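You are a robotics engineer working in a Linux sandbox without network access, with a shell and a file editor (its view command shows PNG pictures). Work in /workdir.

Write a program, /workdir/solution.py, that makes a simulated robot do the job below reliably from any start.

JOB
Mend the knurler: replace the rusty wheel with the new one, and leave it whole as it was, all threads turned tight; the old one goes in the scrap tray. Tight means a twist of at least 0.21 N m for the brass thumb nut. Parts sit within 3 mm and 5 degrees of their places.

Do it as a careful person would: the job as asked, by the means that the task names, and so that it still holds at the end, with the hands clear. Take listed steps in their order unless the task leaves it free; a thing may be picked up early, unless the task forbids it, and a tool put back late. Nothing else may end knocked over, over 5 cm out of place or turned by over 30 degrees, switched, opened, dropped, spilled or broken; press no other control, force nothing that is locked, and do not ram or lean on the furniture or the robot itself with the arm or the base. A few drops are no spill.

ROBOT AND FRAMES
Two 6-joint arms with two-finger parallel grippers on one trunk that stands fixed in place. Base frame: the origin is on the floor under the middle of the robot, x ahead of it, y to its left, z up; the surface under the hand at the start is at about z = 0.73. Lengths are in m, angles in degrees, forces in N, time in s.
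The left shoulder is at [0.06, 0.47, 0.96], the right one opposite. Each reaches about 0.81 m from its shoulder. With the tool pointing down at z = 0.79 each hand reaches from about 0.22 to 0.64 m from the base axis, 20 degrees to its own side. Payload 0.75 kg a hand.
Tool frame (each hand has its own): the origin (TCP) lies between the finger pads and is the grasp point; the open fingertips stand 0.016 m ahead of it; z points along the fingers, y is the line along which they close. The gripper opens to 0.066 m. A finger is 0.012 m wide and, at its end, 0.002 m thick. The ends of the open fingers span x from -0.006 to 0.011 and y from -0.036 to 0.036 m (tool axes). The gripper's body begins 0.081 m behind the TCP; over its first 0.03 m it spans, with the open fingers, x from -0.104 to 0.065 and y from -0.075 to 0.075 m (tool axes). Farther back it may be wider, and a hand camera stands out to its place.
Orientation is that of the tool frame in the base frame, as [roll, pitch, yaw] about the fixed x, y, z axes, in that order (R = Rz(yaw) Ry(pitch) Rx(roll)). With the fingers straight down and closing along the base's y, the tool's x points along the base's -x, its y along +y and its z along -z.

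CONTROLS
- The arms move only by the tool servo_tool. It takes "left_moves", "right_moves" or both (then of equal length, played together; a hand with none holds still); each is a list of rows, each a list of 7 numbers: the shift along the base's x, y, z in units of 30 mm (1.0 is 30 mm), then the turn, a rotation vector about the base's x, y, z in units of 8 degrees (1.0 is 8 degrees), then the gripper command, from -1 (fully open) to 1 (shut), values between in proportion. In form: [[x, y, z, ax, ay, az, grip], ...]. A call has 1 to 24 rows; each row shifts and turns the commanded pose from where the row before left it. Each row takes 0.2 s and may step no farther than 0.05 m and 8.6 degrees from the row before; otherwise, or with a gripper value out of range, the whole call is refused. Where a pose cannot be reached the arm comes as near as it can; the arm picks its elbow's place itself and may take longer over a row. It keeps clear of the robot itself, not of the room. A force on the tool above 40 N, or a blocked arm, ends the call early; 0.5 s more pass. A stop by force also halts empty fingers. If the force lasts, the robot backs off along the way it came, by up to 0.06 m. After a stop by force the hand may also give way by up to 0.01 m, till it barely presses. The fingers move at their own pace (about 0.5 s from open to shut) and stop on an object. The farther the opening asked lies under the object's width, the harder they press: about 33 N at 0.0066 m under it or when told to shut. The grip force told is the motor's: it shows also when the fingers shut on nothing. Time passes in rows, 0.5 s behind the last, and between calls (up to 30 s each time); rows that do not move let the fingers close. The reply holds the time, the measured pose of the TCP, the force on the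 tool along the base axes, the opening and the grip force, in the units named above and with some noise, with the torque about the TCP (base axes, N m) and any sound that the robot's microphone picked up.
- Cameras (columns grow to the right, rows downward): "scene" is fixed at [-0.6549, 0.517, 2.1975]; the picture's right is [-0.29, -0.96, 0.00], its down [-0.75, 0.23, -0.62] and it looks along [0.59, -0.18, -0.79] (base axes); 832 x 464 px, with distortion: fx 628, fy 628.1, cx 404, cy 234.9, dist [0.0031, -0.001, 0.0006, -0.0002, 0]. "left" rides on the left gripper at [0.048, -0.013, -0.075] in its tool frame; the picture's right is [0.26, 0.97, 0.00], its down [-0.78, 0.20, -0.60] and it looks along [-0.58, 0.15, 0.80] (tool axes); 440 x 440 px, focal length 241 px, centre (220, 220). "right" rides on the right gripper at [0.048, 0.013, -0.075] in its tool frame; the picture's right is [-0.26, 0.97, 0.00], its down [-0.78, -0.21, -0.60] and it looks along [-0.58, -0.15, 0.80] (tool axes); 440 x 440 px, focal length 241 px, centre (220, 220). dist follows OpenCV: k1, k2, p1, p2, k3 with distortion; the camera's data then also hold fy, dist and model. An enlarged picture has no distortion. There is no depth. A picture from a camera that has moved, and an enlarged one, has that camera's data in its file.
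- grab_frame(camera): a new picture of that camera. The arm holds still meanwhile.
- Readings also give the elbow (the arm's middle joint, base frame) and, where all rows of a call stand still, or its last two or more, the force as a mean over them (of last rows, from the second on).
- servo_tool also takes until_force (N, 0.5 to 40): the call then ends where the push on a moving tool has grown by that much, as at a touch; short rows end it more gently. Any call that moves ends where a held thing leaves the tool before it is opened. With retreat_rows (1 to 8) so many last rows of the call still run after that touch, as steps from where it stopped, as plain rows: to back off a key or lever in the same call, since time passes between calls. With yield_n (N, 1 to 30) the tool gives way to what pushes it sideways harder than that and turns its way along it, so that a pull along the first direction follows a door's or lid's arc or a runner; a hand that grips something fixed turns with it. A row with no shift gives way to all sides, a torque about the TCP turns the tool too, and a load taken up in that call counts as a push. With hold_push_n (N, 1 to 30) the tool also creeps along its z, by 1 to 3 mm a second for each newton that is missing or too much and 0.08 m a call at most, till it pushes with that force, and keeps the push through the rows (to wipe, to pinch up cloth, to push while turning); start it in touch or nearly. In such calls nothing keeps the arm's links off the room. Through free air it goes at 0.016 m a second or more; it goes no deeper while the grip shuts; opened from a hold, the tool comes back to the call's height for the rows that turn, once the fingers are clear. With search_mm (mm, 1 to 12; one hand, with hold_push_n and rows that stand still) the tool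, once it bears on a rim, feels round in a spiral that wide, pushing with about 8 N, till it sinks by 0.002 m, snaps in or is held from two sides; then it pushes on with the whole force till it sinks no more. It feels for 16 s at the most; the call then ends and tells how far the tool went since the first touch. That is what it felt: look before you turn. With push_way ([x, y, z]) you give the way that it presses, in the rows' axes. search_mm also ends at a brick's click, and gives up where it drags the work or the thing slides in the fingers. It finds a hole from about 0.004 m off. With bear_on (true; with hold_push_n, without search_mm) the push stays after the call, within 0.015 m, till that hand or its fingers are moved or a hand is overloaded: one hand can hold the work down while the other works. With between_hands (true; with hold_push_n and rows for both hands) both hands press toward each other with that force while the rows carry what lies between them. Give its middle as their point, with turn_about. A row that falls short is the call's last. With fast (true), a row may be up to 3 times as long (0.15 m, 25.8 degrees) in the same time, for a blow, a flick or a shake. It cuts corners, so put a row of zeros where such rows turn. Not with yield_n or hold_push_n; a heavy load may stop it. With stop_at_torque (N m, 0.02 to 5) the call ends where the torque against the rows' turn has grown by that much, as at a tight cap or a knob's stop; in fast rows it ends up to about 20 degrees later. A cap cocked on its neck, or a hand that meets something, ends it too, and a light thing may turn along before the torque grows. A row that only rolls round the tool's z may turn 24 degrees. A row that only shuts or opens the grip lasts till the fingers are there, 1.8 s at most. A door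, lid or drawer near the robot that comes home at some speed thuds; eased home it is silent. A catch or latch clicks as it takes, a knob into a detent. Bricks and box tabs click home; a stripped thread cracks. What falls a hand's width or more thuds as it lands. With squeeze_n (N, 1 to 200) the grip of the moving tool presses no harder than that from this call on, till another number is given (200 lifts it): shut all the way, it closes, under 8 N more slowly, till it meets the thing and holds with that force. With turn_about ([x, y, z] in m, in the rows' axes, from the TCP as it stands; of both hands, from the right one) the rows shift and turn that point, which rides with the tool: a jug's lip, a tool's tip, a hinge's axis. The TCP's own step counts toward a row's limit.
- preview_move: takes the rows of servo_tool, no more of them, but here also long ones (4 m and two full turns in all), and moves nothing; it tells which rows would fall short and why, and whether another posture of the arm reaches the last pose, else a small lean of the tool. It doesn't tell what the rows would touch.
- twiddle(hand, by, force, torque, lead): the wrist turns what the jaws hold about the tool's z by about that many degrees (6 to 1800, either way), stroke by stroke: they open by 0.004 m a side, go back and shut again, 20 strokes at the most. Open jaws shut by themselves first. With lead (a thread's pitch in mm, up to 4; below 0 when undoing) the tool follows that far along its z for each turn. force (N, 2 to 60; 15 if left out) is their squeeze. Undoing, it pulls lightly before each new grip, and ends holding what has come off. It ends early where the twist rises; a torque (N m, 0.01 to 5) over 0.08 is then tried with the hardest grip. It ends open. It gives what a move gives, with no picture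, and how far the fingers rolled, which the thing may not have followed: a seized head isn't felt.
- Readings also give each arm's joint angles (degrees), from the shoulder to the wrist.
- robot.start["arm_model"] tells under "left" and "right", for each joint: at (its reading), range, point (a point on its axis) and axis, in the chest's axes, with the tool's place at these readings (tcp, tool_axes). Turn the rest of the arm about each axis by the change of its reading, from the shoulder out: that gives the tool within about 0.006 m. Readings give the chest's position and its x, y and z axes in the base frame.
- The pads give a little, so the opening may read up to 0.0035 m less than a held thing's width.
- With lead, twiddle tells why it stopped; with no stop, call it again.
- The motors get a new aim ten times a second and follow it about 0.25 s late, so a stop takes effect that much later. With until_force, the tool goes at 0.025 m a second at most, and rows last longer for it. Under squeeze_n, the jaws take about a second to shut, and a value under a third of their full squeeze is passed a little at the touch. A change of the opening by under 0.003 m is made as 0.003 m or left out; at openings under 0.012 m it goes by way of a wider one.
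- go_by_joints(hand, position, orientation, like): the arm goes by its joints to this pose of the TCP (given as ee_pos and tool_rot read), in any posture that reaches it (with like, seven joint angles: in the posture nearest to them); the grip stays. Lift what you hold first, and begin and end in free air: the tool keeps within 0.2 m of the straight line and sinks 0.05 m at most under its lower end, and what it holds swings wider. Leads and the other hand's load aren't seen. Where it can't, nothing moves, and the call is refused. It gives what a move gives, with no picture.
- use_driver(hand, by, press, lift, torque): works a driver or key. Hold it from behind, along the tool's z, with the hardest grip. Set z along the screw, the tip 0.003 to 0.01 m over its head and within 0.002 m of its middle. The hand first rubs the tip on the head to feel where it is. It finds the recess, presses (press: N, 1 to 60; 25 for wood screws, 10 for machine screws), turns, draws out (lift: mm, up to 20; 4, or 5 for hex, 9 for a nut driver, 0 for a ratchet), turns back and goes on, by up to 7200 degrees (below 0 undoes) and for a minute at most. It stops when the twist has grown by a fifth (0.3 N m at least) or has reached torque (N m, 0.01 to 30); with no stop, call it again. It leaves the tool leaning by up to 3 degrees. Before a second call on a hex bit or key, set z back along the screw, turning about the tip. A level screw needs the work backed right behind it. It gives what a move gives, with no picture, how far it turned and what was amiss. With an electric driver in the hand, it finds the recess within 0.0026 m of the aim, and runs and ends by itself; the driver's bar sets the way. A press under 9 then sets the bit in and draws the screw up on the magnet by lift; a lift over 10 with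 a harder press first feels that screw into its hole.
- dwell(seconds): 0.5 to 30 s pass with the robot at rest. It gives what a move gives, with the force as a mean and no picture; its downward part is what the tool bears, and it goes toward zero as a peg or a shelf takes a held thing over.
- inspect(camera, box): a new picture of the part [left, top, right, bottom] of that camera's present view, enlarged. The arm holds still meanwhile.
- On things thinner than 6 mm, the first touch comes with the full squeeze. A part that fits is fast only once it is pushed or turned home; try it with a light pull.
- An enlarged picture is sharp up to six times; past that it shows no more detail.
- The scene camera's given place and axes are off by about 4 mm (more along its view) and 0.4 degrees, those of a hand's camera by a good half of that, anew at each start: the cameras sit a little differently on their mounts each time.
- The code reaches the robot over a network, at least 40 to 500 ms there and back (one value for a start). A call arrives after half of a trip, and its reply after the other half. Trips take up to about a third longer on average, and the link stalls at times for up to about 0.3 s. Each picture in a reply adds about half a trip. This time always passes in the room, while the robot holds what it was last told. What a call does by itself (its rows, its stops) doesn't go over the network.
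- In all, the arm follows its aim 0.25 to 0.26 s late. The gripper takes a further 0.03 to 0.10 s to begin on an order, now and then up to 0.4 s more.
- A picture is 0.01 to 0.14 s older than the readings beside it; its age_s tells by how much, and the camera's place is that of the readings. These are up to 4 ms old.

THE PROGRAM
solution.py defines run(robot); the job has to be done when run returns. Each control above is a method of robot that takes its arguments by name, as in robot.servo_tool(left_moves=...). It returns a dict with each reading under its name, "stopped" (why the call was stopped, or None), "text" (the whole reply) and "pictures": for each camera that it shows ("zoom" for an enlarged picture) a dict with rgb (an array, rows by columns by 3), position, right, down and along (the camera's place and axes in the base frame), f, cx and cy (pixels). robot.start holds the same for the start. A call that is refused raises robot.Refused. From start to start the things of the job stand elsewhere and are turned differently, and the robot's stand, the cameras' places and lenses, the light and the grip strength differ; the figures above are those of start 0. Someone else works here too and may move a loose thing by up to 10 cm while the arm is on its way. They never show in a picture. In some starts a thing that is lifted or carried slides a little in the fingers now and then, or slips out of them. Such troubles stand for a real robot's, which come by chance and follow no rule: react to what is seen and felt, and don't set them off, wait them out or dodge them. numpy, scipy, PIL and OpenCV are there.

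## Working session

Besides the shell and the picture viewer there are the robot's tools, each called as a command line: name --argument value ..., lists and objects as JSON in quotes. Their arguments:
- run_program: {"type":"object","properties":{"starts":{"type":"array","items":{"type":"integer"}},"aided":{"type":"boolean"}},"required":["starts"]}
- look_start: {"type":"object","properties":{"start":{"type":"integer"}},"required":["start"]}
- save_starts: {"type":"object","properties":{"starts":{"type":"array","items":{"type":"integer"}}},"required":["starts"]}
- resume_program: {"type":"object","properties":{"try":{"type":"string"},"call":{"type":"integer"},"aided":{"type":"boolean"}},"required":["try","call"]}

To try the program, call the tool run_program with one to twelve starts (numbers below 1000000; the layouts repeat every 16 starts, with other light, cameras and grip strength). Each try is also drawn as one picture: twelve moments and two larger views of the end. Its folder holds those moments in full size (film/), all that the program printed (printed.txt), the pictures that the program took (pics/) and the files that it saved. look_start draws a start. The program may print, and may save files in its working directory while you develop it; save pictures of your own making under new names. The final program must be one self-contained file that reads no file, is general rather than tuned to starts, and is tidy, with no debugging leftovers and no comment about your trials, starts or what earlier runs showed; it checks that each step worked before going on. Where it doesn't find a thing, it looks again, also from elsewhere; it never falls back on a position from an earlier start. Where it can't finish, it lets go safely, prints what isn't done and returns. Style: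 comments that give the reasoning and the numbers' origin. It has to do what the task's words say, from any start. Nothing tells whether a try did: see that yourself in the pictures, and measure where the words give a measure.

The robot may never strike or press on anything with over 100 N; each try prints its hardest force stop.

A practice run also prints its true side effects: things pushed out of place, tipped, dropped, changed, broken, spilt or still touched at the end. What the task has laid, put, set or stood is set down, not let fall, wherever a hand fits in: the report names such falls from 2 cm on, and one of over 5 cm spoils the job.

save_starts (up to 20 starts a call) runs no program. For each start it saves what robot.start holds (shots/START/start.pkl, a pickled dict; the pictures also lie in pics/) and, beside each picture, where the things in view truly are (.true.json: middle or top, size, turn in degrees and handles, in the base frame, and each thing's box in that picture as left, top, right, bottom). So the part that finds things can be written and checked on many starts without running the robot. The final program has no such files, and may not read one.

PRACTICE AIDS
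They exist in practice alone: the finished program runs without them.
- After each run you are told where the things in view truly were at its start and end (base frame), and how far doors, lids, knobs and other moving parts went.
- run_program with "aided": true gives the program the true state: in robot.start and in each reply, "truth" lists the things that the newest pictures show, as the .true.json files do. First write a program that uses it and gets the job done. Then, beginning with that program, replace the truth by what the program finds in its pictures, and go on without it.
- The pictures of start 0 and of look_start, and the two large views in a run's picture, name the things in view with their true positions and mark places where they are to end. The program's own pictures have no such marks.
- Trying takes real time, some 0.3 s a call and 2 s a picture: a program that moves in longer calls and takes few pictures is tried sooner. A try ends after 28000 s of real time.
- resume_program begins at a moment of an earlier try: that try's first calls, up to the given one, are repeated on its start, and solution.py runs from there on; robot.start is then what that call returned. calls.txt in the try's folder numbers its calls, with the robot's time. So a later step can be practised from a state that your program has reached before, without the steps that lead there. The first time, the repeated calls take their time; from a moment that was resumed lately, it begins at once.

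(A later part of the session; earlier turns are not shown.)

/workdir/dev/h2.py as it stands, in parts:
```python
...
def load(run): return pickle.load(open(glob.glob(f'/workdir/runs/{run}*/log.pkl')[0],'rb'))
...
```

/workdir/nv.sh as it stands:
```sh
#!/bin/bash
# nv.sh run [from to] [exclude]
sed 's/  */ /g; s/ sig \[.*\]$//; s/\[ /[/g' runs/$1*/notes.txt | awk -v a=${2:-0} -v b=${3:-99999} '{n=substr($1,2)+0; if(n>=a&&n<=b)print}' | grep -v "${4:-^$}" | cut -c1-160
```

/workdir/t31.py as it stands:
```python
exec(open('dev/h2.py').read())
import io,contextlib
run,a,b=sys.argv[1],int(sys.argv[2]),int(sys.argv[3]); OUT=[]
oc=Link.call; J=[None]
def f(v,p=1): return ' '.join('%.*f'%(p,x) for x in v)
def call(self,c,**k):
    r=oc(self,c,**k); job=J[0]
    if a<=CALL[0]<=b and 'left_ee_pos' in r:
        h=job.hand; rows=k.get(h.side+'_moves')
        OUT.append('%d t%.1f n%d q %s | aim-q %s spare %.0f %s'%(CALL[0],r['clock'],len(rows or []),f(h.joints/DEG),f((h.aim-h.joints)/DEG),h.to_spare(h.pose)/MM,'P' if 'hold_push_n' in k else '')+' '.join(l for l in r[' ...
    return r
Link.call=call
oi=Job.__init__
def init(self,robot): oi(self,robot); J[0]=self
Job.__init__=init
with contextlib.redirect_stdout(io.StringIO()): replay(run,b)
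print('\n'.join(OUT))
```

```bash
cd /workdir && ./nv.sh 025_start45 140 215 'regrip\|stroke' | cut -c1-130; echo; ./nv.sh 025_start48 185 9999 'regrip\|stroke' | cut -c1-130 | head -70
```

```text
[140] held the new wheel 0.8767 92 [-0.48 0.11 -0.42 -0.15 -0.99 0.06]
[143] fix left False True 0.3753 56 err [-6.57 -1.12 2.7 -0.66 -2.87 -2.52]
[143] close [0.17 1.27 -0.38 0.43 0.67 -0.44]
[151] lined False [-3.02 -2.9 3.37 -0.24 0.09 -0.36]
[152] peck [1.42 -2.09 3.17 -0.21 -0.98 0.16] [-1.7, 1.4, -1.6]
[153] press 12 {} None [2.7, -5.1, 7.4] 0.0463
[153] sink [6.64 -10.52 29.97 -2.22 -2.5 0.19]
[154] press 12 {'search_mm': 5} stopped in row 3 (left hand): it sank and bears again, or is [-3.0, 3.6, -1.7] 0.046
[154] sink [9.84 -15.06 21.69 -3.28 -3.44 -0.23]
[155] press 12 {'search_mm': 5} stopped in row 3 (left hand): it sank and bears again, or is [1.7, -2.5, 1.0] 0.046
[155] sink [9.24 -20.92 -0.89 -3.43 -4.17 -0.62]
[158] regain [0.13 -3.31 1.75 -0.35 -1.7 0.41] [0.02 -2.69 0.37 0.05 -0.47 0.04] [8.6 -13.2 28.9 -2.39 -1.46 -0.07]
[161] fix left False False 0.3029 70 err [-6.57 -1.12 2.7 -0.66 -2.87 -2.52]
[163] fix left False True 0.5304 147 err [-5.99 -4.31 0.66 -0.32 -4.52 -1.79]
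[164] check the new wheel 0.235 32 [-4.54 -6.48 11.6 9.01 -5.42 0. ]
[164] SETBACK the new wheel does not sit in its place
[168] fix right True True 0.7076 230 err [-3.3 4.12 -0.61 -1.93 1.03 1.01]
[169] check the new wheel 0.2124 30 [-3.13 -8.77 0.38 0.12 -0.08 0.01]
[170] check the new wheel 0.1646 22 [1.05 1.78 -2.64 0.07 0.32 0.13]
[171] check the new wheel 0.128 15 [1.41 -0.13 -1.31 0.13 0.06 -0.03]
[172] check the new wheel 0.1905 17 [-2.77 -0.61 -0.48 0.02 -0.01 -0. ]
[173] check the new wheel 0.1225 15 [1.06 2.75 -1.27 -0.12 0.15 0.86]
[174] check the new wheel 0.1208 26 [-15.35 8.26 -4.63 -0.08 -0.06 0. ]
[175] check the new wheel 0.02739 9 [-8.06 0.38 -1.77 -0.01 -0.06 0. ]
[176] check the new wheel 0.1057 18 [0.22 1.56 -2.48 -0.05 0.25 0.03]
[177] check the new wheel 0.1499 21 [-2.3 -0.69 -1.61 0.03 0.14 0.26]
[178] check the new wheel 0.04394 11 [-6.52 -1.46 -0.82 -0.01 -0. -0. ]
[180] fix right True True 0.5876 195 err [-1.6 3.34 -1.72 -2.16 1.38 0.62]
[181] check the new wheel 0.1853 28 [-0.65 -8.95 -1.43 0.02 0.15 -0.24]
[182] check the new wheel 0.05939 17 [-0.28 -13.97 -1.24 0.15 0.17 0. ]
[183] check the new wheel 0.05522 15 [2.07 -1.64 -2.54 0.04 0.41 0.53]
[184] check the new wheel 0.1541 18 [-0.44 0.03 -1.29 0.13 0.2 0.32]
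[185] check the new wheel 0.04028 13 [-0.49 -12.38 -2.17 0.05 0.19 -2.41]
[186] check the new wheel 0.02274 6 [-0.82 2.08 -1.06 -0.02 0.1 0.02]
[187] check the new wheel 0.1745 22 [-2.65 -0.84 -1.1 0.07 0.07 -0.03]
[188] check the new wheel 0.06841 22 [-3.13 -10.26 -1.7 0.08 0.14 -0. ]
[189] check the new wheel 0.0428 13 [-2.14 -1.33 -2.45 -0. 0.3 -0.05]
[190] check the new wheel 0.1416 18 [-1.41 2.14 -1.59 0.02 -0. 1.27]
[192] fix right True False 0.6819 152 err [-1.6 3.34 -1.72 -2.16 1.38 0.62]
[193] check the new wheel 0.2439 26 [-10.48 -12. -0.95 0.01 -0.01 0. ]
[194] check the new wheel 0.1419 18 [1.5 2.16 -0.69 0.08 0.21 0.05]
[195] check the new wheel 0.1543 18 [-6.24 0.54 -2.46 0.08 0.06 0.01]
[196] check the new wheel 0.1938 27 [-11.71 -7.93 -0.52 0.11 -0.25 1.61]
[197] check the new wheel 0.1278 16 [-7.08 1.18 -1.07 -0.16 -0.08 0.01]
[198] check the new wheel 0.1435 20 [-1.43 1.01 0.08 0.24 0.08 0.02]
[199] check the new wheel 0.2155 29 [-6.3 -6.06 -5.07 0.1 0.07 -0.87]
[200] check the new wheel 0.149 19 [-5.66 0.98 -0.74 -0.14 -0.1 -0. ]
[201] check the new wheel 0.1724 23 [0.56 1.07 -1.64 -0.01 0.07 -0.53]
[202] check the new wheel 0.1333 20 [-5.58 -6.75 -4.31 0.05 0.33 -2.46]
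[205] fix left True True 0.6605 176 err [-2.96 -0.52 -3.9 0.38 -5.4 -0.46]
[206] check the new wheel 0.06509 13 [-12.94 0.82 -3. 0.11 -0.06 -1.8 ]
[207] check the new wheel 0.1154 14 [-6.53 -1.37 -0.83 0.07 0.06 -0. ]
[208] check the new wheel 0.07688 15 [13.45 -2.34 2.06 -0.04 0.07 0. ]
[209] check the new wheel 0.286 44 [1.02 -0.97 3.81 0.59 -0.29 0.05]
[210] check the new wheel 0.1361 16 [-5.96 -0.65 -0.58 0. -0.04 0. ]
[211] check the new wheel 0.09114 18 [1.66 -4.56 -0.44 -0.04 0.06 0.01]
[212] check the new wheel 0.1565 21 [9.56 15.13 2.54 -0. 0.13 0. ]
[213] check the new wheel 0.1492 23 [0.86 1.11 -1.91 -0.02 0.17 0.01]
[214] check the new wheel 0.05169 8 [9.93 -2.81 2.79 0.03 0.04 -0. ]
[215] check the new wheel 0.1666 20 [8.97 14.64 2.7 -0.08 0.13 0.01]

[185] held a thumb nut 0.7812 56 [-1.22 0.06 2.05 0.09 1.5 -0. ]
[188] fix left False True 0.6329 253 err [5.32 -0.29 -0.24 -3.88 -0.48 1.78]
[188] close [2.45 0.81 0.21 0.01 -0.3 -0.12]
[189] fix left False True 0.6764 268 err [5.24 -0.36 -0.46 -3.82 -0.53 1.8 ]
[189] close [-0.06 -0.04 -0.22 0.06 -0.05 0.01]
[191] lined True [-0.3 0.5 1.8 -0.14 0.94 -0.05]
[192] peck [0.12 0.19 0.41 -0.43 0.67 0.16] [-3.9, 4.8, 20.9]
[193] started [1.51 -0.5 5.87 1.98 -3.34 -157.74] [2.0, 0.9, -2.7]
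[194] pull 6.002 0.2666 [8.8, -5.3, -24.3] 0.0282
[195] pull 2.001 0.9497 [10.8, -7.0, -23.8] 0.0282
[195] SETBACK a thumb nut did not catch its thread
[196] SETBACK the left hand was stopped: stopped in row 1 (left hand): the held thing left the tool; the commanded pose is now the
[198] regain [0.57 -2.37 -0.16 -0.27 1.07 0.23] [0.04 -0.87 -0.8 0. 0.09 0.06] [4.7 -4.9 6.6 -1.07 -1.16 0.08]
[201] fix left True True 0.4732 298 err [5.29 0.52 -1.78 -5.26 1.7 0.1 ]
[202] check a thumb nut 0.09517 16 [-1.52 -7.04 -1.65 0.02 0.01 -0.7 ]
[203] check a thumb nut 0.2584 8 [1.65 2.35 0.48 -0.01 0.01 -0. ]
[204] check a thumb nut 0.05373 7 [-1.24 -5.48 -1.42 0.03 -0.01 -0. ]
[205] check a thumb nut 0.08237 11 [-1.82 -2.49 -1.18 0. 0.08 -0. ]
[206] check a thumb nut 0.3909 11 [1.64 0.61 0.43 -0.01 0.01 -0. ]
[207] check a thumb nut 0.08504 8 [0.01 -1.11 -0.64 0.03 0.06 -0. ]
[208] check a thumb nut 0.08668 9 [-0.05 -19.44 -4.83 0.03 -0. 0. ]
[209] check a thumb nut 0.8529 67 [0.36 -0.57 1.25 -0. 0.05 -0. ]
[211] fix left False True 0.521 244 err [5.16 0.15 -1.04 -4.82 0.57 1.35]
[215] pull 5.934 0.3202 [5.1, -2.5, -19.1] 0.0286
[216] pull 1.978 0.8595 [8.6, -5.5, -24.3] 0.0282
[216] leg a thumb nut left 0.9729 lean 0.07618 True take None put [-58. 0. 61.] -45
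[217] SETBACK the left hand was stopped: stopped in row 2 (left hand): the held thing left the tool; the commanded pose is now the
[219] regain [0.43 -2.02 -0.95 -0.04 0.63 0.04] [0.05 -0.92 -0.93 0.06 0.23 -0.21] [4.8 -5.4 7.3 -1.16 -1.13 -0.1 ]
[221] fix left True True 0.4834 322 err [5.31 -0.64 -1.96 -5.02 1.8 0.06]
[222] check a thumb nut 0.2061 18 [-6.17 -6.55 -2.54 0.01 0.05 -0.43]
[223] check a thumb nut 0.3546 10 [2.45 1.68 0.53 -0.01 0.02 -0. ]
[224] check a thumb nut 0.2263 15 [1.95 -2.91 0.26 0.08 -0.1 0. ]
[225] check a thumb nut 0.05344 7 [-0.4 -3.82 -0.96 0.01 0. -0. ]
[226] check a thumb nut 0.3546 10 [0.4 1.59 0.46 -0.01 0.01 -0. ]
[227] check a thumb nut 0.2354 15 [1.43 -2.23 0.05 0.01 -0.03 0. ]
[228] check a thumb nut 0.1146 9 [2.23 2.28 0.67 0. 0. 0. ]
[229] check a thumb nut 0.9227 72 [-0.31 -2.39 1.76 0.03 0.02 -0. ]
[231] fix left False True 0.5614 256 err [5.19 -0.14 -0.8 -4.78 0.53 1.3 ]
[236] pull 5.975 0.3849 [6.0, -3.6, -25.3] 0.0286
[237] pull 1.992 0.9539 [6.9, -4.3, -25.2] 0.0282
[237] leg a thumb nut left 2.048 lean 0.06347 True take None put [-58. 0. 61.] -45
[238] SETBACK the left hand was stopped: stopped in row 2 (left hand): the held thing left the tool; the commanded pose is now the
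[240] regain [0.35 -2.49 -0.56 0.04 0.92 0.04] [0.09 -1.03 -0.73 0.07 -0.05 -0.15] [4.5 -5.4 7. -1.3 -1.26 -0.08]
[242] fix left True True 0.5136 320 err [5.1 0.64 -1.82 -5.28 1.7 0.01]
[243] check a thumb nut 0.1665 13 [-6.29 -8.51 -2.53 -0.02 0.04 -0.28]
[244] check a thumb nut 0.4157 10 [0.66 3.45 0.48 -0.01 0.01 0. ]
[245] check a thumb nut 0.05344 7 [-1.57 -4.91 -1.37 0.02 -0.01 -0. ]
[246] check a thumb nut 0.1902 15 [1.18 11.97 3.12 -0.07 0.05 -0. ]
[247] check a thumb nut 0.4157 10 [1.09 1.86 0.46 -0.01 0.01 0. ]
[248] check a thumb nut 0.3328 16 [1.64 -2.64 0.08 0.02 -0.04 0. ]
[249] check a thumb nut 0.08188 9 [-0.06 -17.97 -4.59 0.02 -0. 0. ]
[250] check a thumb nut 0.9227 72 [0.1 0.16 1.81 0. 0.02 0. ]
[252] fix left False True 0.5752 263 err [4.88 -0.03 -1.16 -4.77 0.6 1.31]
[257] pull 5.977 0.3012 [5.6, -3.1, -20.6] 0.0286
[258] pull 1.992 1.054 [7.6, -6.0, -25.4] 0.0282
[258] leg a thumb nut left 1.408 lean 0.0657 True take None put [-58. 0. 61.] -45
[259] SETBACK the left hand was stopped: stopped in row 2 (left hand): the held thing left the tool; the commanded pose is now the
[261] regain [0.17 -2.35 -0.75 0.08 1.06 -0.25] [0.03 -1.05 -0.8 0.07 0.14 -0.22] [4.6 -5.1 7.4 -1.23 -1.19 -0.08]
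[263] fix left True True 0.5048 327 err [4.19 0.12 -1.31 -5.14 1.53 0.02]
[264] check a thumb nut 0.1946 18 [-6.06 -7.42 -0.56 0.02 0.03 0.03]
[265] check a thumb nut 0.2907 9 [2.57 2.26 0.57 -0.01 0.01 0. ]
[266] check a thumb nut 0.05344 7 [0.65 -3.14 -0.65 0. 0.01 -0. ]
[267] check a thumb nut 0.1527 12 [-8.28 12.61 0.11 0.01 0.06 0. ]
[268] check a thumb nut 0.3346 9 [0.89 2.22 0.46 -0.01 0.01 -0. ]
[269] check a thumb nut 0.2608 16 [2.59 -2.89 0.34 0.03 -0.04 -0. ]
[270] check a thumb nut 0.09294 8 [-5.79 -3.51 -0.75 -0. -0. -0. ]
[271] check a thumb nut 0.8563 68 [-0.2 -2.28 2.47 0.04 0.02 -0. ]
[273] fix left False True 0.5518 257 err [4.37 -0.12 -0.79 -4.69 0.42 1.4 ]
[278] pull 5.954 0.252 [4.8, -4.0, -19.2] 0.0286
[279] pull 1.985 1.159 [7.4, -7.1, -25.6] 0.0282
```

```bash
cd /workdir && ./nv.sh 025_start45 125 141 | cut -c1-150; python3 t22.py 025_start45 new 139 156; python3 t31.py 025_start45 139 153
```

```text
[128] check the new wheel 0.9443 108 [4.76 2.32 -0.75 -0.52 -0.41 0.18]
[131] grip the new wheel left 0.0473 [1.64 -0.09 1.23 -0.34 0.39 0.22] 33.4
[132] lifted 0.0473 [2.64 -2.51 9.07 -0.26 -0.66 0.41] [0.3, 0.2, -6.7]
[135] fix left False False 0.4619 50 err [-0.88 -2.58 -1.47 -0.17 -4.8 -0.69]
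[135] fix left True False 0.3807 49 err [-0.88 -2.58 -1.47 -0.17 -4.8 -0.69]
[137] fix left True True 0.4376 55 err [-0.49 -9.99 1.38 1.94 -3.47 -1.34]
[139] fix left False False 0.2914 54 err [-0.49 -9.99 1.38 1.94 -3.47 -1.34]
[139] fix left True True 0.5652 77 err [-7.01 -2.2 3.09 -1.07 -3.55 -2.07]
[140] held the new wheel 0.8767 92 [-0.48 0.11 -0.42 -0.15 -0.99 0.06]
141 est 2.3 -3.0 104.0 tcp 3.0 -2.6 116.7 r-6 w47.3 F -13 -9 -3 | true 5 -6 101 y-34 t1 
142 est -1.5 -0.1 84.5 tcp -0.6 0.4 97.2 r-5 w47.3 F -6 -6 -2 | true 1 -3 81 y-33 t2 
144 est -3.0 2.8 74.6 tcp -2.2 3.3 87.3 r-4 w47.3 F 13 10 -3 | true 1 0 72 y-33 t2 
145 est -2.8 2.9 74.9 tcp -2.1 3.4 87.6 r-5 w47.3 F -4 -1 -4 | true 1 0 72 y-33 t2 
146 est -2.7 2.9 75.1 tcp -2.0 3.4 87.8 r-5 w47.3 F -7 -3 -3 | true 2 0 73 y-33 t2 
147 est -2.5 2.8 75.0 tcp -1.7 3.2 87.7 r-4 w47.3 F -3 2 -3 | true 2 -1 73 y-33 t2 
148 est -2.4 2.8 75.2 tcp -1.6 3.2 87.9 r-4 w47.3 F 4 8 -2 | true 2 -1 73 y-33 t2 
149 est -2.2 3.0 75.8 tcp -1.5 3.6 88.5 r-5 w47.3 F 2 6 -2 | true 2 0 73 y-33 t1 
150 est 8.0 -12.4 76.6 tcp 8.7 -11.9 89.3 r-5 w47.3 F 10 7 -6 | true 12 -16 74 y-34 t1 
151 est 2.9 -3.0 77.4 tcp 3.6 -2.5 90.1 r-5 w47.3 F -3 -1 -5 | true 7 -7 75 y-33 t2 
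152 est 2.0 1.3 77.2 tcp 2.7 1.4 89.9 r-4 w47.3 F -1 -2 -2 | true 7 -3 75 y-33 t3 
153 est 10.0 6.3 69.0 tcp 10.2 6.2 81.7 r-4 w46.3 F 5 3 7 | true 15 1 69 y-46 t36 
154 est 14.3 9.4 60.7 tcp 14.3 9.0 73.4 r-4 w46.0 F -4 -3 -2 | true 20 4 61 y-49 t48 it sank and bears again, or is
155 est 20.1 8.8 38.1 tcp 20.1 8.2 50.8 r-4 w46.0 F 2 2 1 | true 26 3 40 y-52 t63 it sank and bears again, or is
156 est 0.0 0.0 39.0 tcp 20.1 8.2 50.8 r-4 w61.1 F 5 3 -0 | true 25 5 39 y-52 t63 
141 t238.4 n3 q 53.8 58.8 37.0 4.5 67.6 -5.6 | aim-q 0.0 -0.7 -1.8 -0.2 0.3 0.5 spare 15 
142 t239.2 n1 q 53.6 61.0 36.1 3.9 67.4 -4.9 | aim-q -0.4 -1.6 0.7 0.0 -1.4 0.3 spare 14 
144 t240.4 n2 q 53.4 60.1 40.0 3.7 63.1 -4.5 | aim-q 0.4 -3.2 0.6 -0.1 -1.4 0.3 spare 19 
145 t241.2 n1 q 53.3 60.0 40.1 4.1 62.9 -4.6 | aim-q 0.3 -2.4 -0.4 0.6 -1.1 -0.1 spare 19 
146 t241.9 n1 q 53.3 60.1 40.0 4.2 63.0 -4.7 | aim-q 1.0 -2.5 -0.5 -0.1 -1.0 0.2 spare 19 
147 t242.7 n1 q 53.6 60.1 40.0 3.4 63.0 -4.5 | aim-q 1.3 -2.5 -0.1 0.2 -0.9 0.2 spare 19 
148 t243.5 n1 q 53.5 60.1 39.9 3.6 63.0 -4.5 | aim-q 1.2 -2.5 -0.5 0.9 -0.8 -0.2 spare 19 
149 t244.3 n1 q 53.2 60.1 39.7 4.7 63.1 -5.2 | aim-q 1.5 -2.5 -0.5 0.7 -0.7 0.1 spare 19 
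150 t245.1 n1 q 54.9 59.9 40.0 4.4 63.2 -4.7 | aim-q 0.6 -3.2 0.2 -0.1 -0.8 0.4 spare 19 
151 t246.3 n3 q 54.1 59.9 39.9 3.9 62.9 -4.6 | aim-q -0.1 -2.5 -0.6 -0.4 -0.7 0.5 spare 19 
152 t247.4 n3 q 54.1 59.9 40.1 2.7 62.2 -3.9 | aim-q 0.1 -1.3 0.4 -0.2 -0.7 0.3 spare 19 
153 t251.0 n15 q 54.3 60.9 40.2 2.6 58.5 -3.8 | aim-q -0.0 -2.3 0.3 -0.0 2.9 0.1 spare 19 P
```

```bash
cd /workdir && python3 t22.py 025_start39 nut1 266 286; cat t21.py; python3 t21.py 025_start39 3 1 269 277 290
```

```text
267 est 222.1 -185.7 8.0 tcp 221.0 -182.7 126.9 r3 w43.1 F -3 4 -1 | true 224 -182 8 y64 t180 
268 est 222.1 -185.7 8.0 tcp 224.6 -189.1 57.0 r3 w43.1 F -0 1 2 | true 224 -182 8 y64 t180 
270 est 223.6 -184.3 -0.6 tcp 222.5 -183.3 17.4 r5 w43.1 F 1 -3 2 | true 224 -182 8 y64 t180 
271 est 223.6 -184.3 -0.6 tcp 223.2 -182.9 14.9 r5 w43.1 F 0 -1 8 | true 224 -182 8 y64 t180 
272 est 223.6 -184.3 -0.6 tcp 223.5 -183.6 15.2 r4 w43.1 F 1 -0 -1 | true 224 -182 8 y64 t180 
273 est 223.6 -184.3 -0.6 tcp 223.8 -183.4 15.2 r4 w28.9 F 0 1 -0 | true 224 -182 8 y65 t180 
274 est 222.2 -184.6 104.0 tcp 222.0 -184.1 119.8 r3 w28.9 F -0 -0 -4 | true 224 -182 113 y65 t180 
275 est 60.2 -35.2 98.0 tcp 59.4 -35.0 113.8 r51 w28.9 F 5 -7 0 | true 60 -35 107 y123 t179 
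278 est 57.4 -1.0 105.9 tcp 57.4 -1.2 119.9 r55 w28.9 F 4 -7 0 | true 57 -1 111 y124 t179 
279 est 58.0 -0.1 89.7 tcp 58.0 -0.3 103.7 r55 w28.9 F -2 -0 2 | true 57 -0 94 y125 t179 
282 est 56.4 -0.4 77.5 tcp 56.3 -0.7 91.6 r55 w28.9 F -0 1 1 | true 57 -0 83 y125 t179 
283 est 58.3 -0.4 77.0 tcp 58.1 -0.7 91.1 r54 w28.9 F -0 -0 -0 | true 59 1 82 y124 t179 
284 est 58.6 -0.4 71.0 tcp 58.4 -0.6 85.1 r54 w28.9 F 1 -2 1 | true 59 1 76 y123 t179 
285 est 57.7 1.0 71.0 tcp 57.1 0.9 85.1 r-106 w28.1 F -3 2 -1 | true 58 2 76 y-28 t179 
286 est 57.2 1.8 83.7 tcp 56.6 1.6 97.8 r-106 w28.1 F -4 5 -3 | true 57 3 88 y-28 t179 
exec(open('dev/h2.py').read())
run=sys.argv[1]; calls=[int(c) for c in sys.argv[4:]]
job,V=replay(run,max(calls)+1)
ims=[]
for c in calls:
    v=V[c]; b=v.bench
    kn=Knurler([(s,carry(inverse(b.frame),p[:3,3])) for n,s,p,se,h in v.things if se])
    loose=[(s,p) for n,s,p,se,h in v.things if not se]
    ims.append(overlay(v,[(kn,b.frame)]+loose,float(sys.argv[3]),loose))
save(ims,int(sys.argv[2]))
Trying again: the right hand was stopped: stopped in row 7 (right hand): the held thing left the tool; the commanded pose is now the measured one
Trying again: a thumb nut did not catch its thread
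replay ended: End('end') 291
```

View /workdir/pics/m.png

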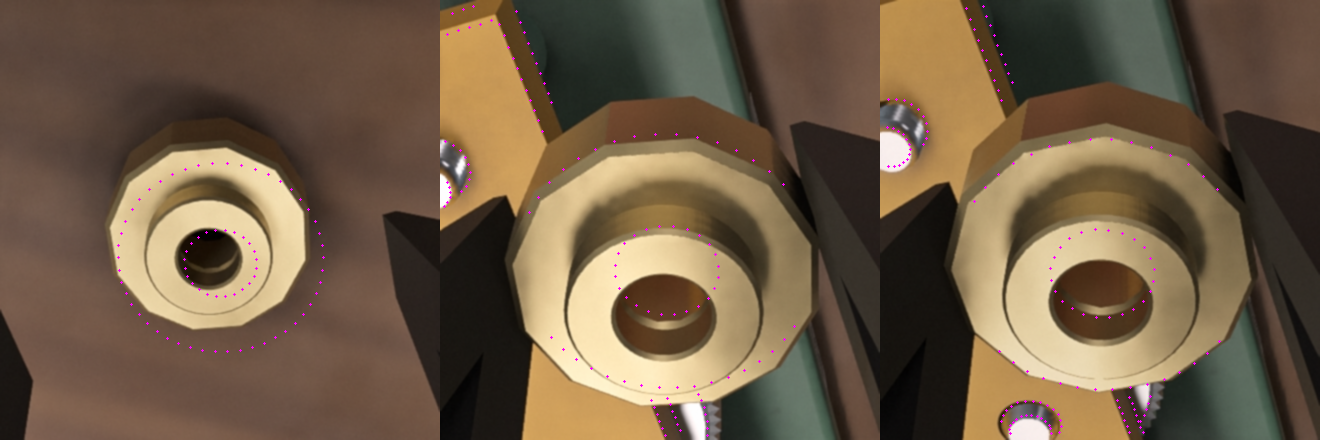

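```bash
cd /workdir && python3 t21.py 025_start45 4 1 135 137 139 143; grep -h "left the tool" runs/*/notes.txt | wc -l; for d in runs/02[0-5]*; do grep -B2 "left the tool" $d/notes.txt 2>/dev/null | head -3 | cut -c1-100 | sed "s|^|$d |"; done
```

```text
replay ended: End('end') 144
17
runs/021_start30 [101] lifted 0.0316 [ 0.74 -1.04  4.71 -0.87 -0.52 -0.25] [0.3, -0.1, -4.1]
runs/021_start30 [104] held the bridge 0.8446 194 [-0.67  0.05 -1.31  0.06  0.08  0.2 ] sig [0.11 0.04 0.13 0.4  0.13
runs/021_start30 [105] SETBACK the left hand was stopped: stopped in row 4 (left hand): the held thing left the tool;
runs/024_start23 [91] leg a thumb nut right 0.007597 lean 0.4272 True take None put [ 139.81 -183.89    0.  ] 45
runs/024_start23 [95] held a thumb nut 0.8265 55 [ 1.32 -0.05 -0.22  0.01  0.52 -0.  ] sig [0.43 0.13 0.71 0.47 1.34 
runs/024_start23 [96] SETBACK the right hand was stopped: stopped in row 4 (right hand): the held thing left the tool
runs/024_start29 [203] started [  -1.09   -0.15    5.48   -0.25   -3.48 -159.29] [3.0, 4.7, -1.5]
runs/024_start29 [204] pull 14.32 4.9 [9.2, 12.8, -8.5] 0.0288
runs/024_start29 [205] SETBACK the right hand was stopped: stopped in row 1 (right hand): the held thing left the too
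runs/024_start31 [336] stroke 0.0286 156
runs/024_start31 [340] regrip [-0.72 -0.91 -3.39  0.44  0.63 -4.67] [ 0.48 -0.51  0.01 -0.13 -0.04  0.23]
runs/024_start31 [342] SETBACK the left hand was stopped: stopped in row 7 (left hand): the held thing left the tool;
runs/024_start46 [236] check a thumb nut 0.8034 63 [ 0.75 -0.1   0.1  -0.06  0.05  0.  ] sig [0.34 0.2  0.55 0.64 0.6
runs/024_start46 [240] grip a thumb nut left 0.0286 [ 0.34 -0.96 -1.67  0.4   0.34  0.28] 33
runs/024_start46 [241] SETBACK the left hand was stopped: stopped in row 6 (left hand): the held thing left the tool;
runs/025_start33 [156] check the bridge 0.9465 271 [ 0.73  1.04 -0.41  0.72  0.45 -0.18] sig [0.1  0.08 0.18 0.44 0.3
runs/025_start33 [160] grip the bridge left 0.0316 [ 0.46 -0.67  0.53  0.02  0.18  0.38] 32.7
runs/025_start33 [161] SETBACK the left hand was stopped: stopped in row 6 (left hand): the held thing left the tool;
runs/025_start39 [85] pull 12.24 0.7518 [2.5, 1.4, -3.5] 0.0281
runs/025_start39 [85] leg a thumb nut right 0.01051 lean 0.2508 True take None put [ 210.67 -133.07    0.  ] 30
runs/025_start39 [87] SETBACK the right hand was stopped: stopped in row 7 (right hand): the held thing left the tool
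runs/025_start48 [195] pull 2.001 0.9497 [10.8, -7.0, -23.8] 0.0282
runs/025_start48 [195] SETBACK a thumb nut did not catch its thread
runs/025_start48 [196] SETBACK the left hand was stopped: stopped in row 1 (left hand): the held thing left the tool;
```

View /workdir/pics/m.png

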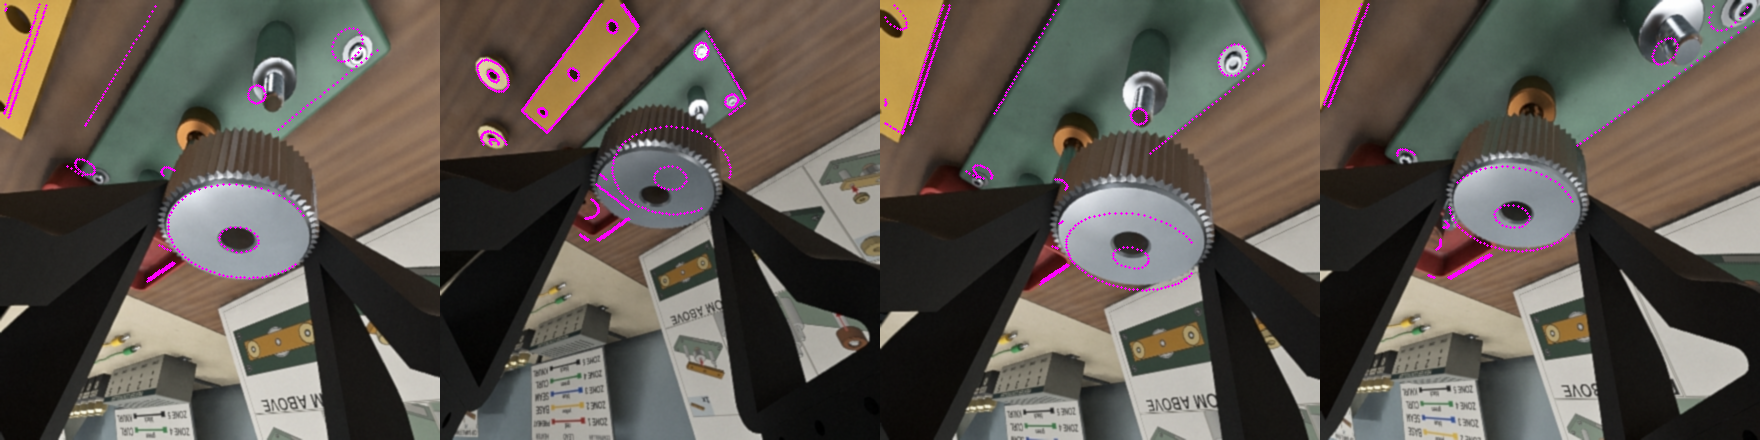

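```bash
cd /workdir && cat > t32.py <<'EOF'
import re,glob,sys
for d in sorted(glob.glob('runs/02[45]*')):
    L=[re.sub(r' +',' ',l.strip()).replace('[ ','[') for l in open(d+'/notes.txt')]
    out=[]
    for i,l in enumerate(L):
        m=re.match(r'\[(\d+)\] leg (.*) (left|right) (\S+) lean (\S+) (True|False) take (\S+) put \[(\S+) (\S+) (\S+?) ?\]',l)
        if m and (float(m[10])>20):
            fx=[]
            for k in L[i+1:]:
                if ' leg ' in k or 'lined' in k: break
                f=re.match(r'\[\d+\] fix \w+ (\w+) (\w+) (\S+) (\S+)',k)
                if f: fx.append('%s%d'%('' if f[2]=='True' else '!',float(f[4])))
            out.append('%s%s L%.0f c%.0f(%s)'%(m[2].split()[-1][0],m[3][0].upper(),float(m[5]),float(m[4]),','.join(fx)))
    print(d[5:],' '.join(out[:7]))
EOF
python3 t32.py; echo; grep -h " pull " runs/025*/notes.txt | sed 's/[][,]//g' | awk '{printf "%.0f/%.2f/%.0f  ", $3,$4,$7}'
```

```text
024_start17 wL L0 c0(117,113) bL L0 c6(106,!36) nR L0 c2(405,323) nL L0 c2(346,322)
024_start18 wL L0 c1(138,75) bL L0 c7(95,!39) nR L0 c3(399,303) nR L0 c4(386,285) nR L1 c2(239,377) nR L0 c4(366,358)
024_start19 wL L9 c3(83,87) bR L0 c7(84,!30) nR L0 c2(185,147) nR L0 c2(352,336)
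024_start23 wR L0 c1(137,147) bR L0 c6(113,!43) nR L0 c3(212,184) nR L0 c2(345,322)
024_start29 wL L20 c6(!29,!65,64,97,58) bR L0 c6(94,!44) nR L0 c3(220,156) nR L0 c2(205,143) nR L1 c2(166,165)
024_start31 wL L0 c1(!114) wL L0 c1(157,79) bL L0 c17(126,!43) nR L0 c3(376,350) nL L0 c3(382,260) nL L0 c1(366,281)
024_start46 wL L16 c13(139,70) bL L0 c7(114,!42) nR L0 c2(368,340) nL L0 c2(390) nL L0 c2(340,296)
024_start58 wL L0 c1(!223) wL L0 c1(123,75) bL L0 c13(111,!38) nL L0 c2(351,359) nL L12 c6(228,201)
025_start18 wL L0 c1(113,75) bL L0 c7(108,!44) nR L0 c4(365,385) nR L0 c5(389,376) nL L0 c2(!131) nL L0 c2(338,249)
025_start29 wL L20 c6(70,!49) bR L0 c6(108,!36) nR L0 c4(194,159) nR L0 c2(393,371)
025_start33 wL L0 c0(114,102) bL L0 c6(179) bL L0 c6(!28,69,!40) nR L0 c2(373,311) nL L0 c2(352,276)
025_start34 wL L0 c1(156,114) bL L0 c7(107,!38) nR L0 c4(369,308) nL L0 c2(362,326)
025_start35 wL L12 c4(142,98) bR L0 c6(105,!47) nR L0 c2(246,214) nR L0 c2(381,374)
025_start37 wL L0 c1(142,70) bL L0 c6(74,!35) nL L0 c1(319,327) nL L0 c2(245,182)
025_start39 wR L0 c1(135,82) bR L0 c7(97,!50) nR L0 c3(165,147) nR L0 c2(386,254,264) nR L1 c2(381,251) nR L1 c2(386,248,255) nR L0 c2(373,264)
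025_start40 wL L0 c0(149,121) bL L0 c6(120,!39) nL L0 c2(382,324) nL L0 c2(254,218)
025_start45 wL L20 c6(!50,!49,55,!54,77,56)
025_start48 wL L0 c0(142,69) bL L0 c6(110,!42) nL L0 c2(339,253,268) nL L0 c1(322,256) nL L0 c2(320,263) nL L0 c1(327,257) nL L0 c1()
025_start60 wL L0 c1(110,83) bR L0 c7(82,!38) nR L0 c2(406,321) nL L0 c2(365,332)
025_start63 wL L0 c1(107,69) bL L0 c7(121,!42) nR L0 c3(351,319) nL L0 c2(!20) nL L0 c2(376,226)

14/0.56/-4  13/0.89/-3  14/0.62/-5  14/0.00/-16  13/0.01/-17  14/0.57/-4  12/0.40/-4  4/0.94/-4  14/0.03/-18  12/0.03/-20  13/0.64/-3  12/0.68/-4  13/0.02/-17  12/0.10/-20  14/0.58/-5  13/0.80/-3  14/0.00/-12  13/0.03/-19  13/0.68/-4  11/0.66/-4  13/0.02/-17  11/0.07/-19  11/0.62/-5  14/0.31/-4  5/1.22/-4  11/0.01/-15  13/0.01/-17  14/0.63/-3  12/0.75/-4  14/0.04/-17  12/1.03/-3  12/0.66/-4  12/0.62/-4  12/0.48/-3  4/0.99/-4  12/0.74/-3  12/0.84/-3  11/0.72/-4  13/0.65/-4  11/0.04/-18  13/0.03/-18  14/0.50/-5  5/1.07/-4  12/0.83/-4  6/0.87/-4  9/0.82/-4  6/0.27/-24  2/0.95/-24  6/0.32/-19  2/0.86/-24  6/0.38/-25  2/0.95/-25  6/0.30/-21  2/1.05/-25  6/0.25/-19  2/1.16/-26  12/0.88/-4  13/0.89/-4  12/0.02/-19  13/0.04/-17  14/0.84/-4  13/0.38/-3  4/1.26/-4  14/0.07/-18  13/0.02/-18  
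```

```bash
cd /workdir && cat > t33.py <<'EOF'
import pickle,sys,glob,numpy as np
run,a,b,key=sys.argv[1],int(sys.argv[2]),int(sys.argv[3]),sys.argv[4]
st,log=pickle.load(open(f'runs/{run}/log.pkl','rb'))
for i in range(a-1,b):
    n,k,r=log[i]
    side='left' if 'left_moves' in k or k.get('camera')=='left' else 'right'
    T=[(np.round(np.array(t['centre'])*1000).tolist(),t['yaw'],t.get('tilt')) for t in r.get('truth',[]) if key in t['name'] and 'centre' in t]
    print(i+1,n[:5],len(k.get(side+'_moves',[])),r.get('clock'),np.round(np.array(r[side+'_ee_pos'])*1000),r[side+'_width'],T,(r['stopped'] or '')[:40], [l for l in r['text'].split('\n') if 'sound' in l or 'thud' in l])
EOF
python3 t33.py 025_start39 85 89 nut; python3 t33.py 024_start23 91 98 nut;  python3 t33.py 024_start46 240 243 nut; python3 t33.py 025_start33 160 163 bridge; python3 -c "import mujoco" ; python3 - <<'EOF'
import pickle
st,log=pickle.load(open('/workdir/runs/025_start39/log.pkl','rb'))
print([t for t in log[268][2]['truth'] if 'nut' in t['name']])
print(st['arm_model']['left']['range'])
print(set(r['stopped'][r['stopped'].index(':'):][:150] for n,k,r in log if r.get('stopped')))
EOF
```

```text
85 servo 6 167.4 [ 477. -169.  829.] 0.0281 [([295.0, -237.0, 738.0], 19.0, 0), ([477.0, -173.0, 814.0], 19.0, 0)]  []
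86 servo 1 168.3 [ 476. -169.  850.] 0.0281 [([295.0, -237.0, 738.0], 19.0, 0), ([477.0, -173.0, 835.0], 19.0, 0)]  []
87 servo 7 170.8 [ 350. -323.  855.] 0.0 [([295.0, -237.0, 738.0], 19.0, 0), ([382.0, -350.0, 738.0], -25.0, 180)] stopped in row 7 (right hand): the held  []
88 servo 2 172.0 [ 350. -324.  855.] 0.0435 [([295.0, -237.0, 738.0], 19.0, 0), ([382.0, -350.0, 738.0], -25.0, 180)]  []
89 go_by 0 172.8 [ 344. -326.  855.] 0.0435 [([295.0, -237.0, 738.0], 19.0, 0), ([382.0, -350.0, 738.0], -25.0, 180)]  []
91 servo 6 182.6 [ 475. -170.  830.] 0.0286 [([395.0, -86.0, 738.0], 27.0, 0), ([474.0, -174.0, 814.0], 27.0, 1)]  []
92 servo 1 183.5 [ 475. -169.  850.] 0.0286 [([395.0, -86.0, 738.0], 27.0, 0), ([475.0, -174.0, 834.0], 27.0, 1)]  []
93 servo 7 185.5 [ 297. -254.  857.] 0.0286 [([395.0, -86.0, 738.0], 27.0, 0), ([298.0, -260.0, 841.0], 36.0, 1)]  []
240 servo 2 471.3 [430. 222. 750.] 0.0286 [([428.0, 220.0, 738.0], 43.0, 0), ([427.0, -23.0, 799.0], 120.0, 0)]  []
241 servo 11 473.6 [429. 224. 792.] 0.0 [([427.0, 223.0, 738.0], 47.0, 0), ([427.0, -23.0, 799.0], 120.0, 0)] stopped in row 6 (left hand): the held t []
242 servo 2 475.1 [428. 224. 792.] 0.0431 [([427.0, 223.0, 738.0], 47.0, 0), ([427.0, -23.0, 799.0], 120.0, 0)]  []
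243 servo 3 476.5 [429. 224. 847.] 0.0431 [([427.0, 223.0, 738.0], 47.0, 0), ([427.0, -23.0, 799.0], 120.0, 0)]  []
160 servo 2 272.2 [403. 234. 749.] 0.0316 [([402.0, 242.0, 735.0], -29.0, 0)]  []
161 servo 11 274.5 [400. 236. 796.] 0.0 [([399.0, 243.0, 735.0], -26.0, 0)] stopped in row 6 (left hand): the held t []
162 servo 2 275.7 [400. 236. 796.] 0.0456 [([399.0, 243.0, 735.0], -26.0, 0)]  []
163 servo 3 276.9 [401. 237. 850.] 0.0456 [([399.0, 243.0, 735.0], -26.0, 0)]  []
[{'name': 'brass thumb nut', 'centre': [0.477, -0.057, 0.799], 'size': [0.03, 0.03, 0.016], 'yaw': -176.0, 'tilt': 0, 'foot_top_z': [0.791, 0.807]}, {'name': 'brass thumb nut', 'centre': [0.295, -0.339, 0.738], 'size': [0.03, 0.03, 0.016], 'yaw': -26.0, 'tilt': 180, 'foot_top_z': [0.73, 0.746]}]
[[-175.0, 175.0], [-104.0, 70.0], [0.0, 0.0], [2.0, 178.0], [-175.0, 175.0], [-105.0, 126.0], [-175.0, 175.0]]
{': the held thing left the tool; the commanded pose is now the measured one', ': the torque grew by the amount asked; the commanded pose is now the measured one', ': it sank and bears again, or is held from two sides; the commanded pose is now the measured one'}Traceback (most recent call last):
  File "/workdir/t33.py", line 8, in <module>
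    print(i+1,n[:5],len(k.get(side+'_moves',[])),r.get('clock'),np.round(np.array(r[side+'_ee_pos'])*1000),r[side+'_width'],T,(r['stopped'] or '')[:40], [l for l in r['text'].split('\n') if 'sound' in l or 'thud' in l])
                                                                                  ~^^^^^^^^^^^^^^^^
KeyError: 'right_ee_pos'
```

```bash
cd /workdir && ./nv.sh 025_start34 | grep "met\|wrung\|regain" | cut -c1-120;  python3 t31.py 025_start34 232 246; python3 t31.py 025_start39 252 264
```

```text
[51] regain [-0.04 -2.27 -0.79 0.12 -0.3 -0.45] [-0.04 -0.59 -0.77 0.02 0.16 -0.05] [3.9 2.7 9. 0.78 -0.91 -0.02]
[90] regain [-0.48 -2. -0.57 0.13 0.05 -0.27] [-0.04 -1.04 -0.58 0.07 0.09 -0.19] [3.7 -4. 9.5 -1.2 -0.93 0.04]
[108] regain [-0.06 -2.11 -0.92 0.22 0.11 -0.19] [-0.01 -0.73 -0.62 0.02 0.23 -0.06] [2.1 -3.5 9.3 -0.98 -0.53 0.05]
[126] regain [-0.3 -1.96 -0.74 -0.11 -0.54 0.11] [0.01 -0.98 -0.54 0.13 -0.02 -0.36] [3. 4.5 9.9 1.21 -0.84 0.3 ]
[152] regain [-0.26 -3.72 -0.79 0.38 0.85 -0.51] [0.03 -0.58 -0.58 -0. -0.07 -0.06] [2.2 -3.2 8.7 -0.99 -0.72 0.01]
[174] regain [0.09 -3.45 -0.51 0.11 0.34 -0.21] [-0.01 -0.58 -0.68 0.04 -0.06 -0.18] [2.6 -3.4 9.1 -1.09 -0.73 -0.06]
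[231] met -150.8
[235] wrung 0.3 -21.65
[238] regain [-0.51 -1.51 -3.04 0.11 1.57 0.03] [0.04 -0.47 -0.86 0.05 0.33 0.03] [1.8 2.9 9.1 0.8 -0.6 0.01]
[293] met 140.8
[298] wrung 0.3 -11.83
[301] regain [0.17 -1.94 -2.93 0.36 1.29 -1.08] [-0.01 -0.72 -0.48 0.11 0.05 -0.15] [2.3 -2.9 8.9 -0.93 -0.66 -0. ]
232 t461.6 n10 q 49.9 54.6 49.7 -0.9 75.0 -18.0 | aim-q -0.4 -1.4 -1.2 0.2 0.7 -0.5 spare 34 
233 t462.6 n1 q 49.5 54.8 48.5 0.1 76.8 -18.5 | aim-q -0.7 0.1 -2.9 0.5 1.7 0.1 spare 32 
234 t464.5 n2 q 49.4 54.7 48.3 0.3 77.1 -18.5 | aim-q -0.5 -0.5 -2.3 0.2 1.3 0.0 spare 32 
235 t470.6 n24 q 49.6 55.0 47.7 -0.1 77.5 3.2 | aim-q -0.7 -0.8 -1.7 0.6 0.9 12.4 spare 31 
236 t471.8 n2 q 49.6 55.0 47.8 -0.1 77.1 3.0 | aim-q -0.5 -0.5 -2.4 0.3 1.7 0.2 spare 31 
237 t473.2 n3 q 49.6 53.4 45.4 0.0 81.9 3.2 | aim-q -0.5 -1.5 -3.0 0.1 1.6 0.0 spare 27 
238 t474.4 n0 q 49.6 53.4 45.2 -0.0 83.0 3.1 | aim-q -0.5 -1.5 -2.9 0.2 0.4 0.1 spare 27 
239 t475.6 n2 q 49.4 50.7 44.6 0.2 84.5 2.9 | aim-q -0.1 -2.0 -1.6 -0.0 0.4 0.0 spare 26 
242 t479.9 n10 q 17.1 -24.5 123.6 -1.5 82.6 18.6 | aim-q 0.4 -0.6 0.1 -0.1 -0.3 0.6 spare 269 
243 t483.1 n12 q 48.9 21.2 105.6 -5.6 55.6 9.4 | aim-q 0.4 -0.0 -1.0 -0.2 -0.2 0.2 spare 194 
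244 t484.9 n5 q 48.4 27.3 108.2 -6.5 45.6 9.7 | aim-q -0.2 -0.0 -0.1 -0.0 -0.3 0.6 spare 204 
246 t486.5 n1 q 47.8 31.1 108.4 -6.4 41.6 9.7 | aim-q 0.0 0.1 -0.2 -0.5 -0.2 1.3 spare 205 
252 t402.6 n17 q 45.0 57.6 42.4 0.8 77.1 -158.9 | aim-q 0.2 -1.0 -0.7 0.0 -0.0 -0.4 spare 22 
253 t403.8 n3 q 45.0 57.7 43.4 0.7 76.5 -161.2 | aim-q 0.2 -0.1 -0.9 0.0 0.3 -0.2 spare 24 
254 t405.0 n2 q 45.0 57.8 43.5 0.6 76.5 -161.4 | aim-q 0.2 -0.9 -1.3 0.1 0.4 0.0 spare 24 
255 t414.4 n24 q 45.0 57.9 43.3 0.4 75.8 17.5 | aim-q 0.2 -1.0 -1.2 0.3 1.0 141.1 spare 24 
256 t418.6 n18 q 44.9 57.5 44.2 0.6 75.7 148.9 | aim-q 0.3 -0.6 -2.1 0.1 1.2 9.8 spare 25 
257 t421.4 n10 q 45.1 57.4 45.1 1.0 74.8 -18.2 | aim-q -0.1 -0.8 -2.2 -0.2 1.2 0.2 spare 26 
258 t422.4 n2 q 45.0 56.8 45.1 0.7 74.9 -19.8 | aim-q 0.1 -1.3 -2.9 -0.4 1.7 0.9 spare 26 
259 t423.6 n2 q 45.0 56.9 45.1 0.6 74.7 -19.9 | aim-q 0.1 -0.7 -2.5 -0.2 1.8 1.0 spare 26 
260 t429.1 n24 q 45.0 56.8 45.3 0.5 75.0 -2.5 | aim-q 0.0 -0.6 -2.7 -0.2 1.5 17.6 spare 27 
261 t430.3 n2 q 45.0 56.7 45.2 0.4 75.5 -2.7 | aim-q 0.0 -0.6 -2.4 -0.1 1.3 1.1 spare 27 
262 t431.7 n4 q 45.0 54.8 43.2 0.5 79.7 -2.7 | aim-q 0.0 -1.4 -3.8 -0.2 2.2 1.3 spare 23 
263 t432.5 n0 q 45.0 54.9 42.9 0.5 81.3 -2.7 | aim-q 0.0 -1.6 -3.6 -0.2 0.7 1.3 spare 23 
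264 t433.4 n2 q 45.0 49.1 47.4 0.8 76.7 -2.7 | aim-q -0.0 -2.5 0.3 0.1 -0.5 -0.1 spare 30 
```

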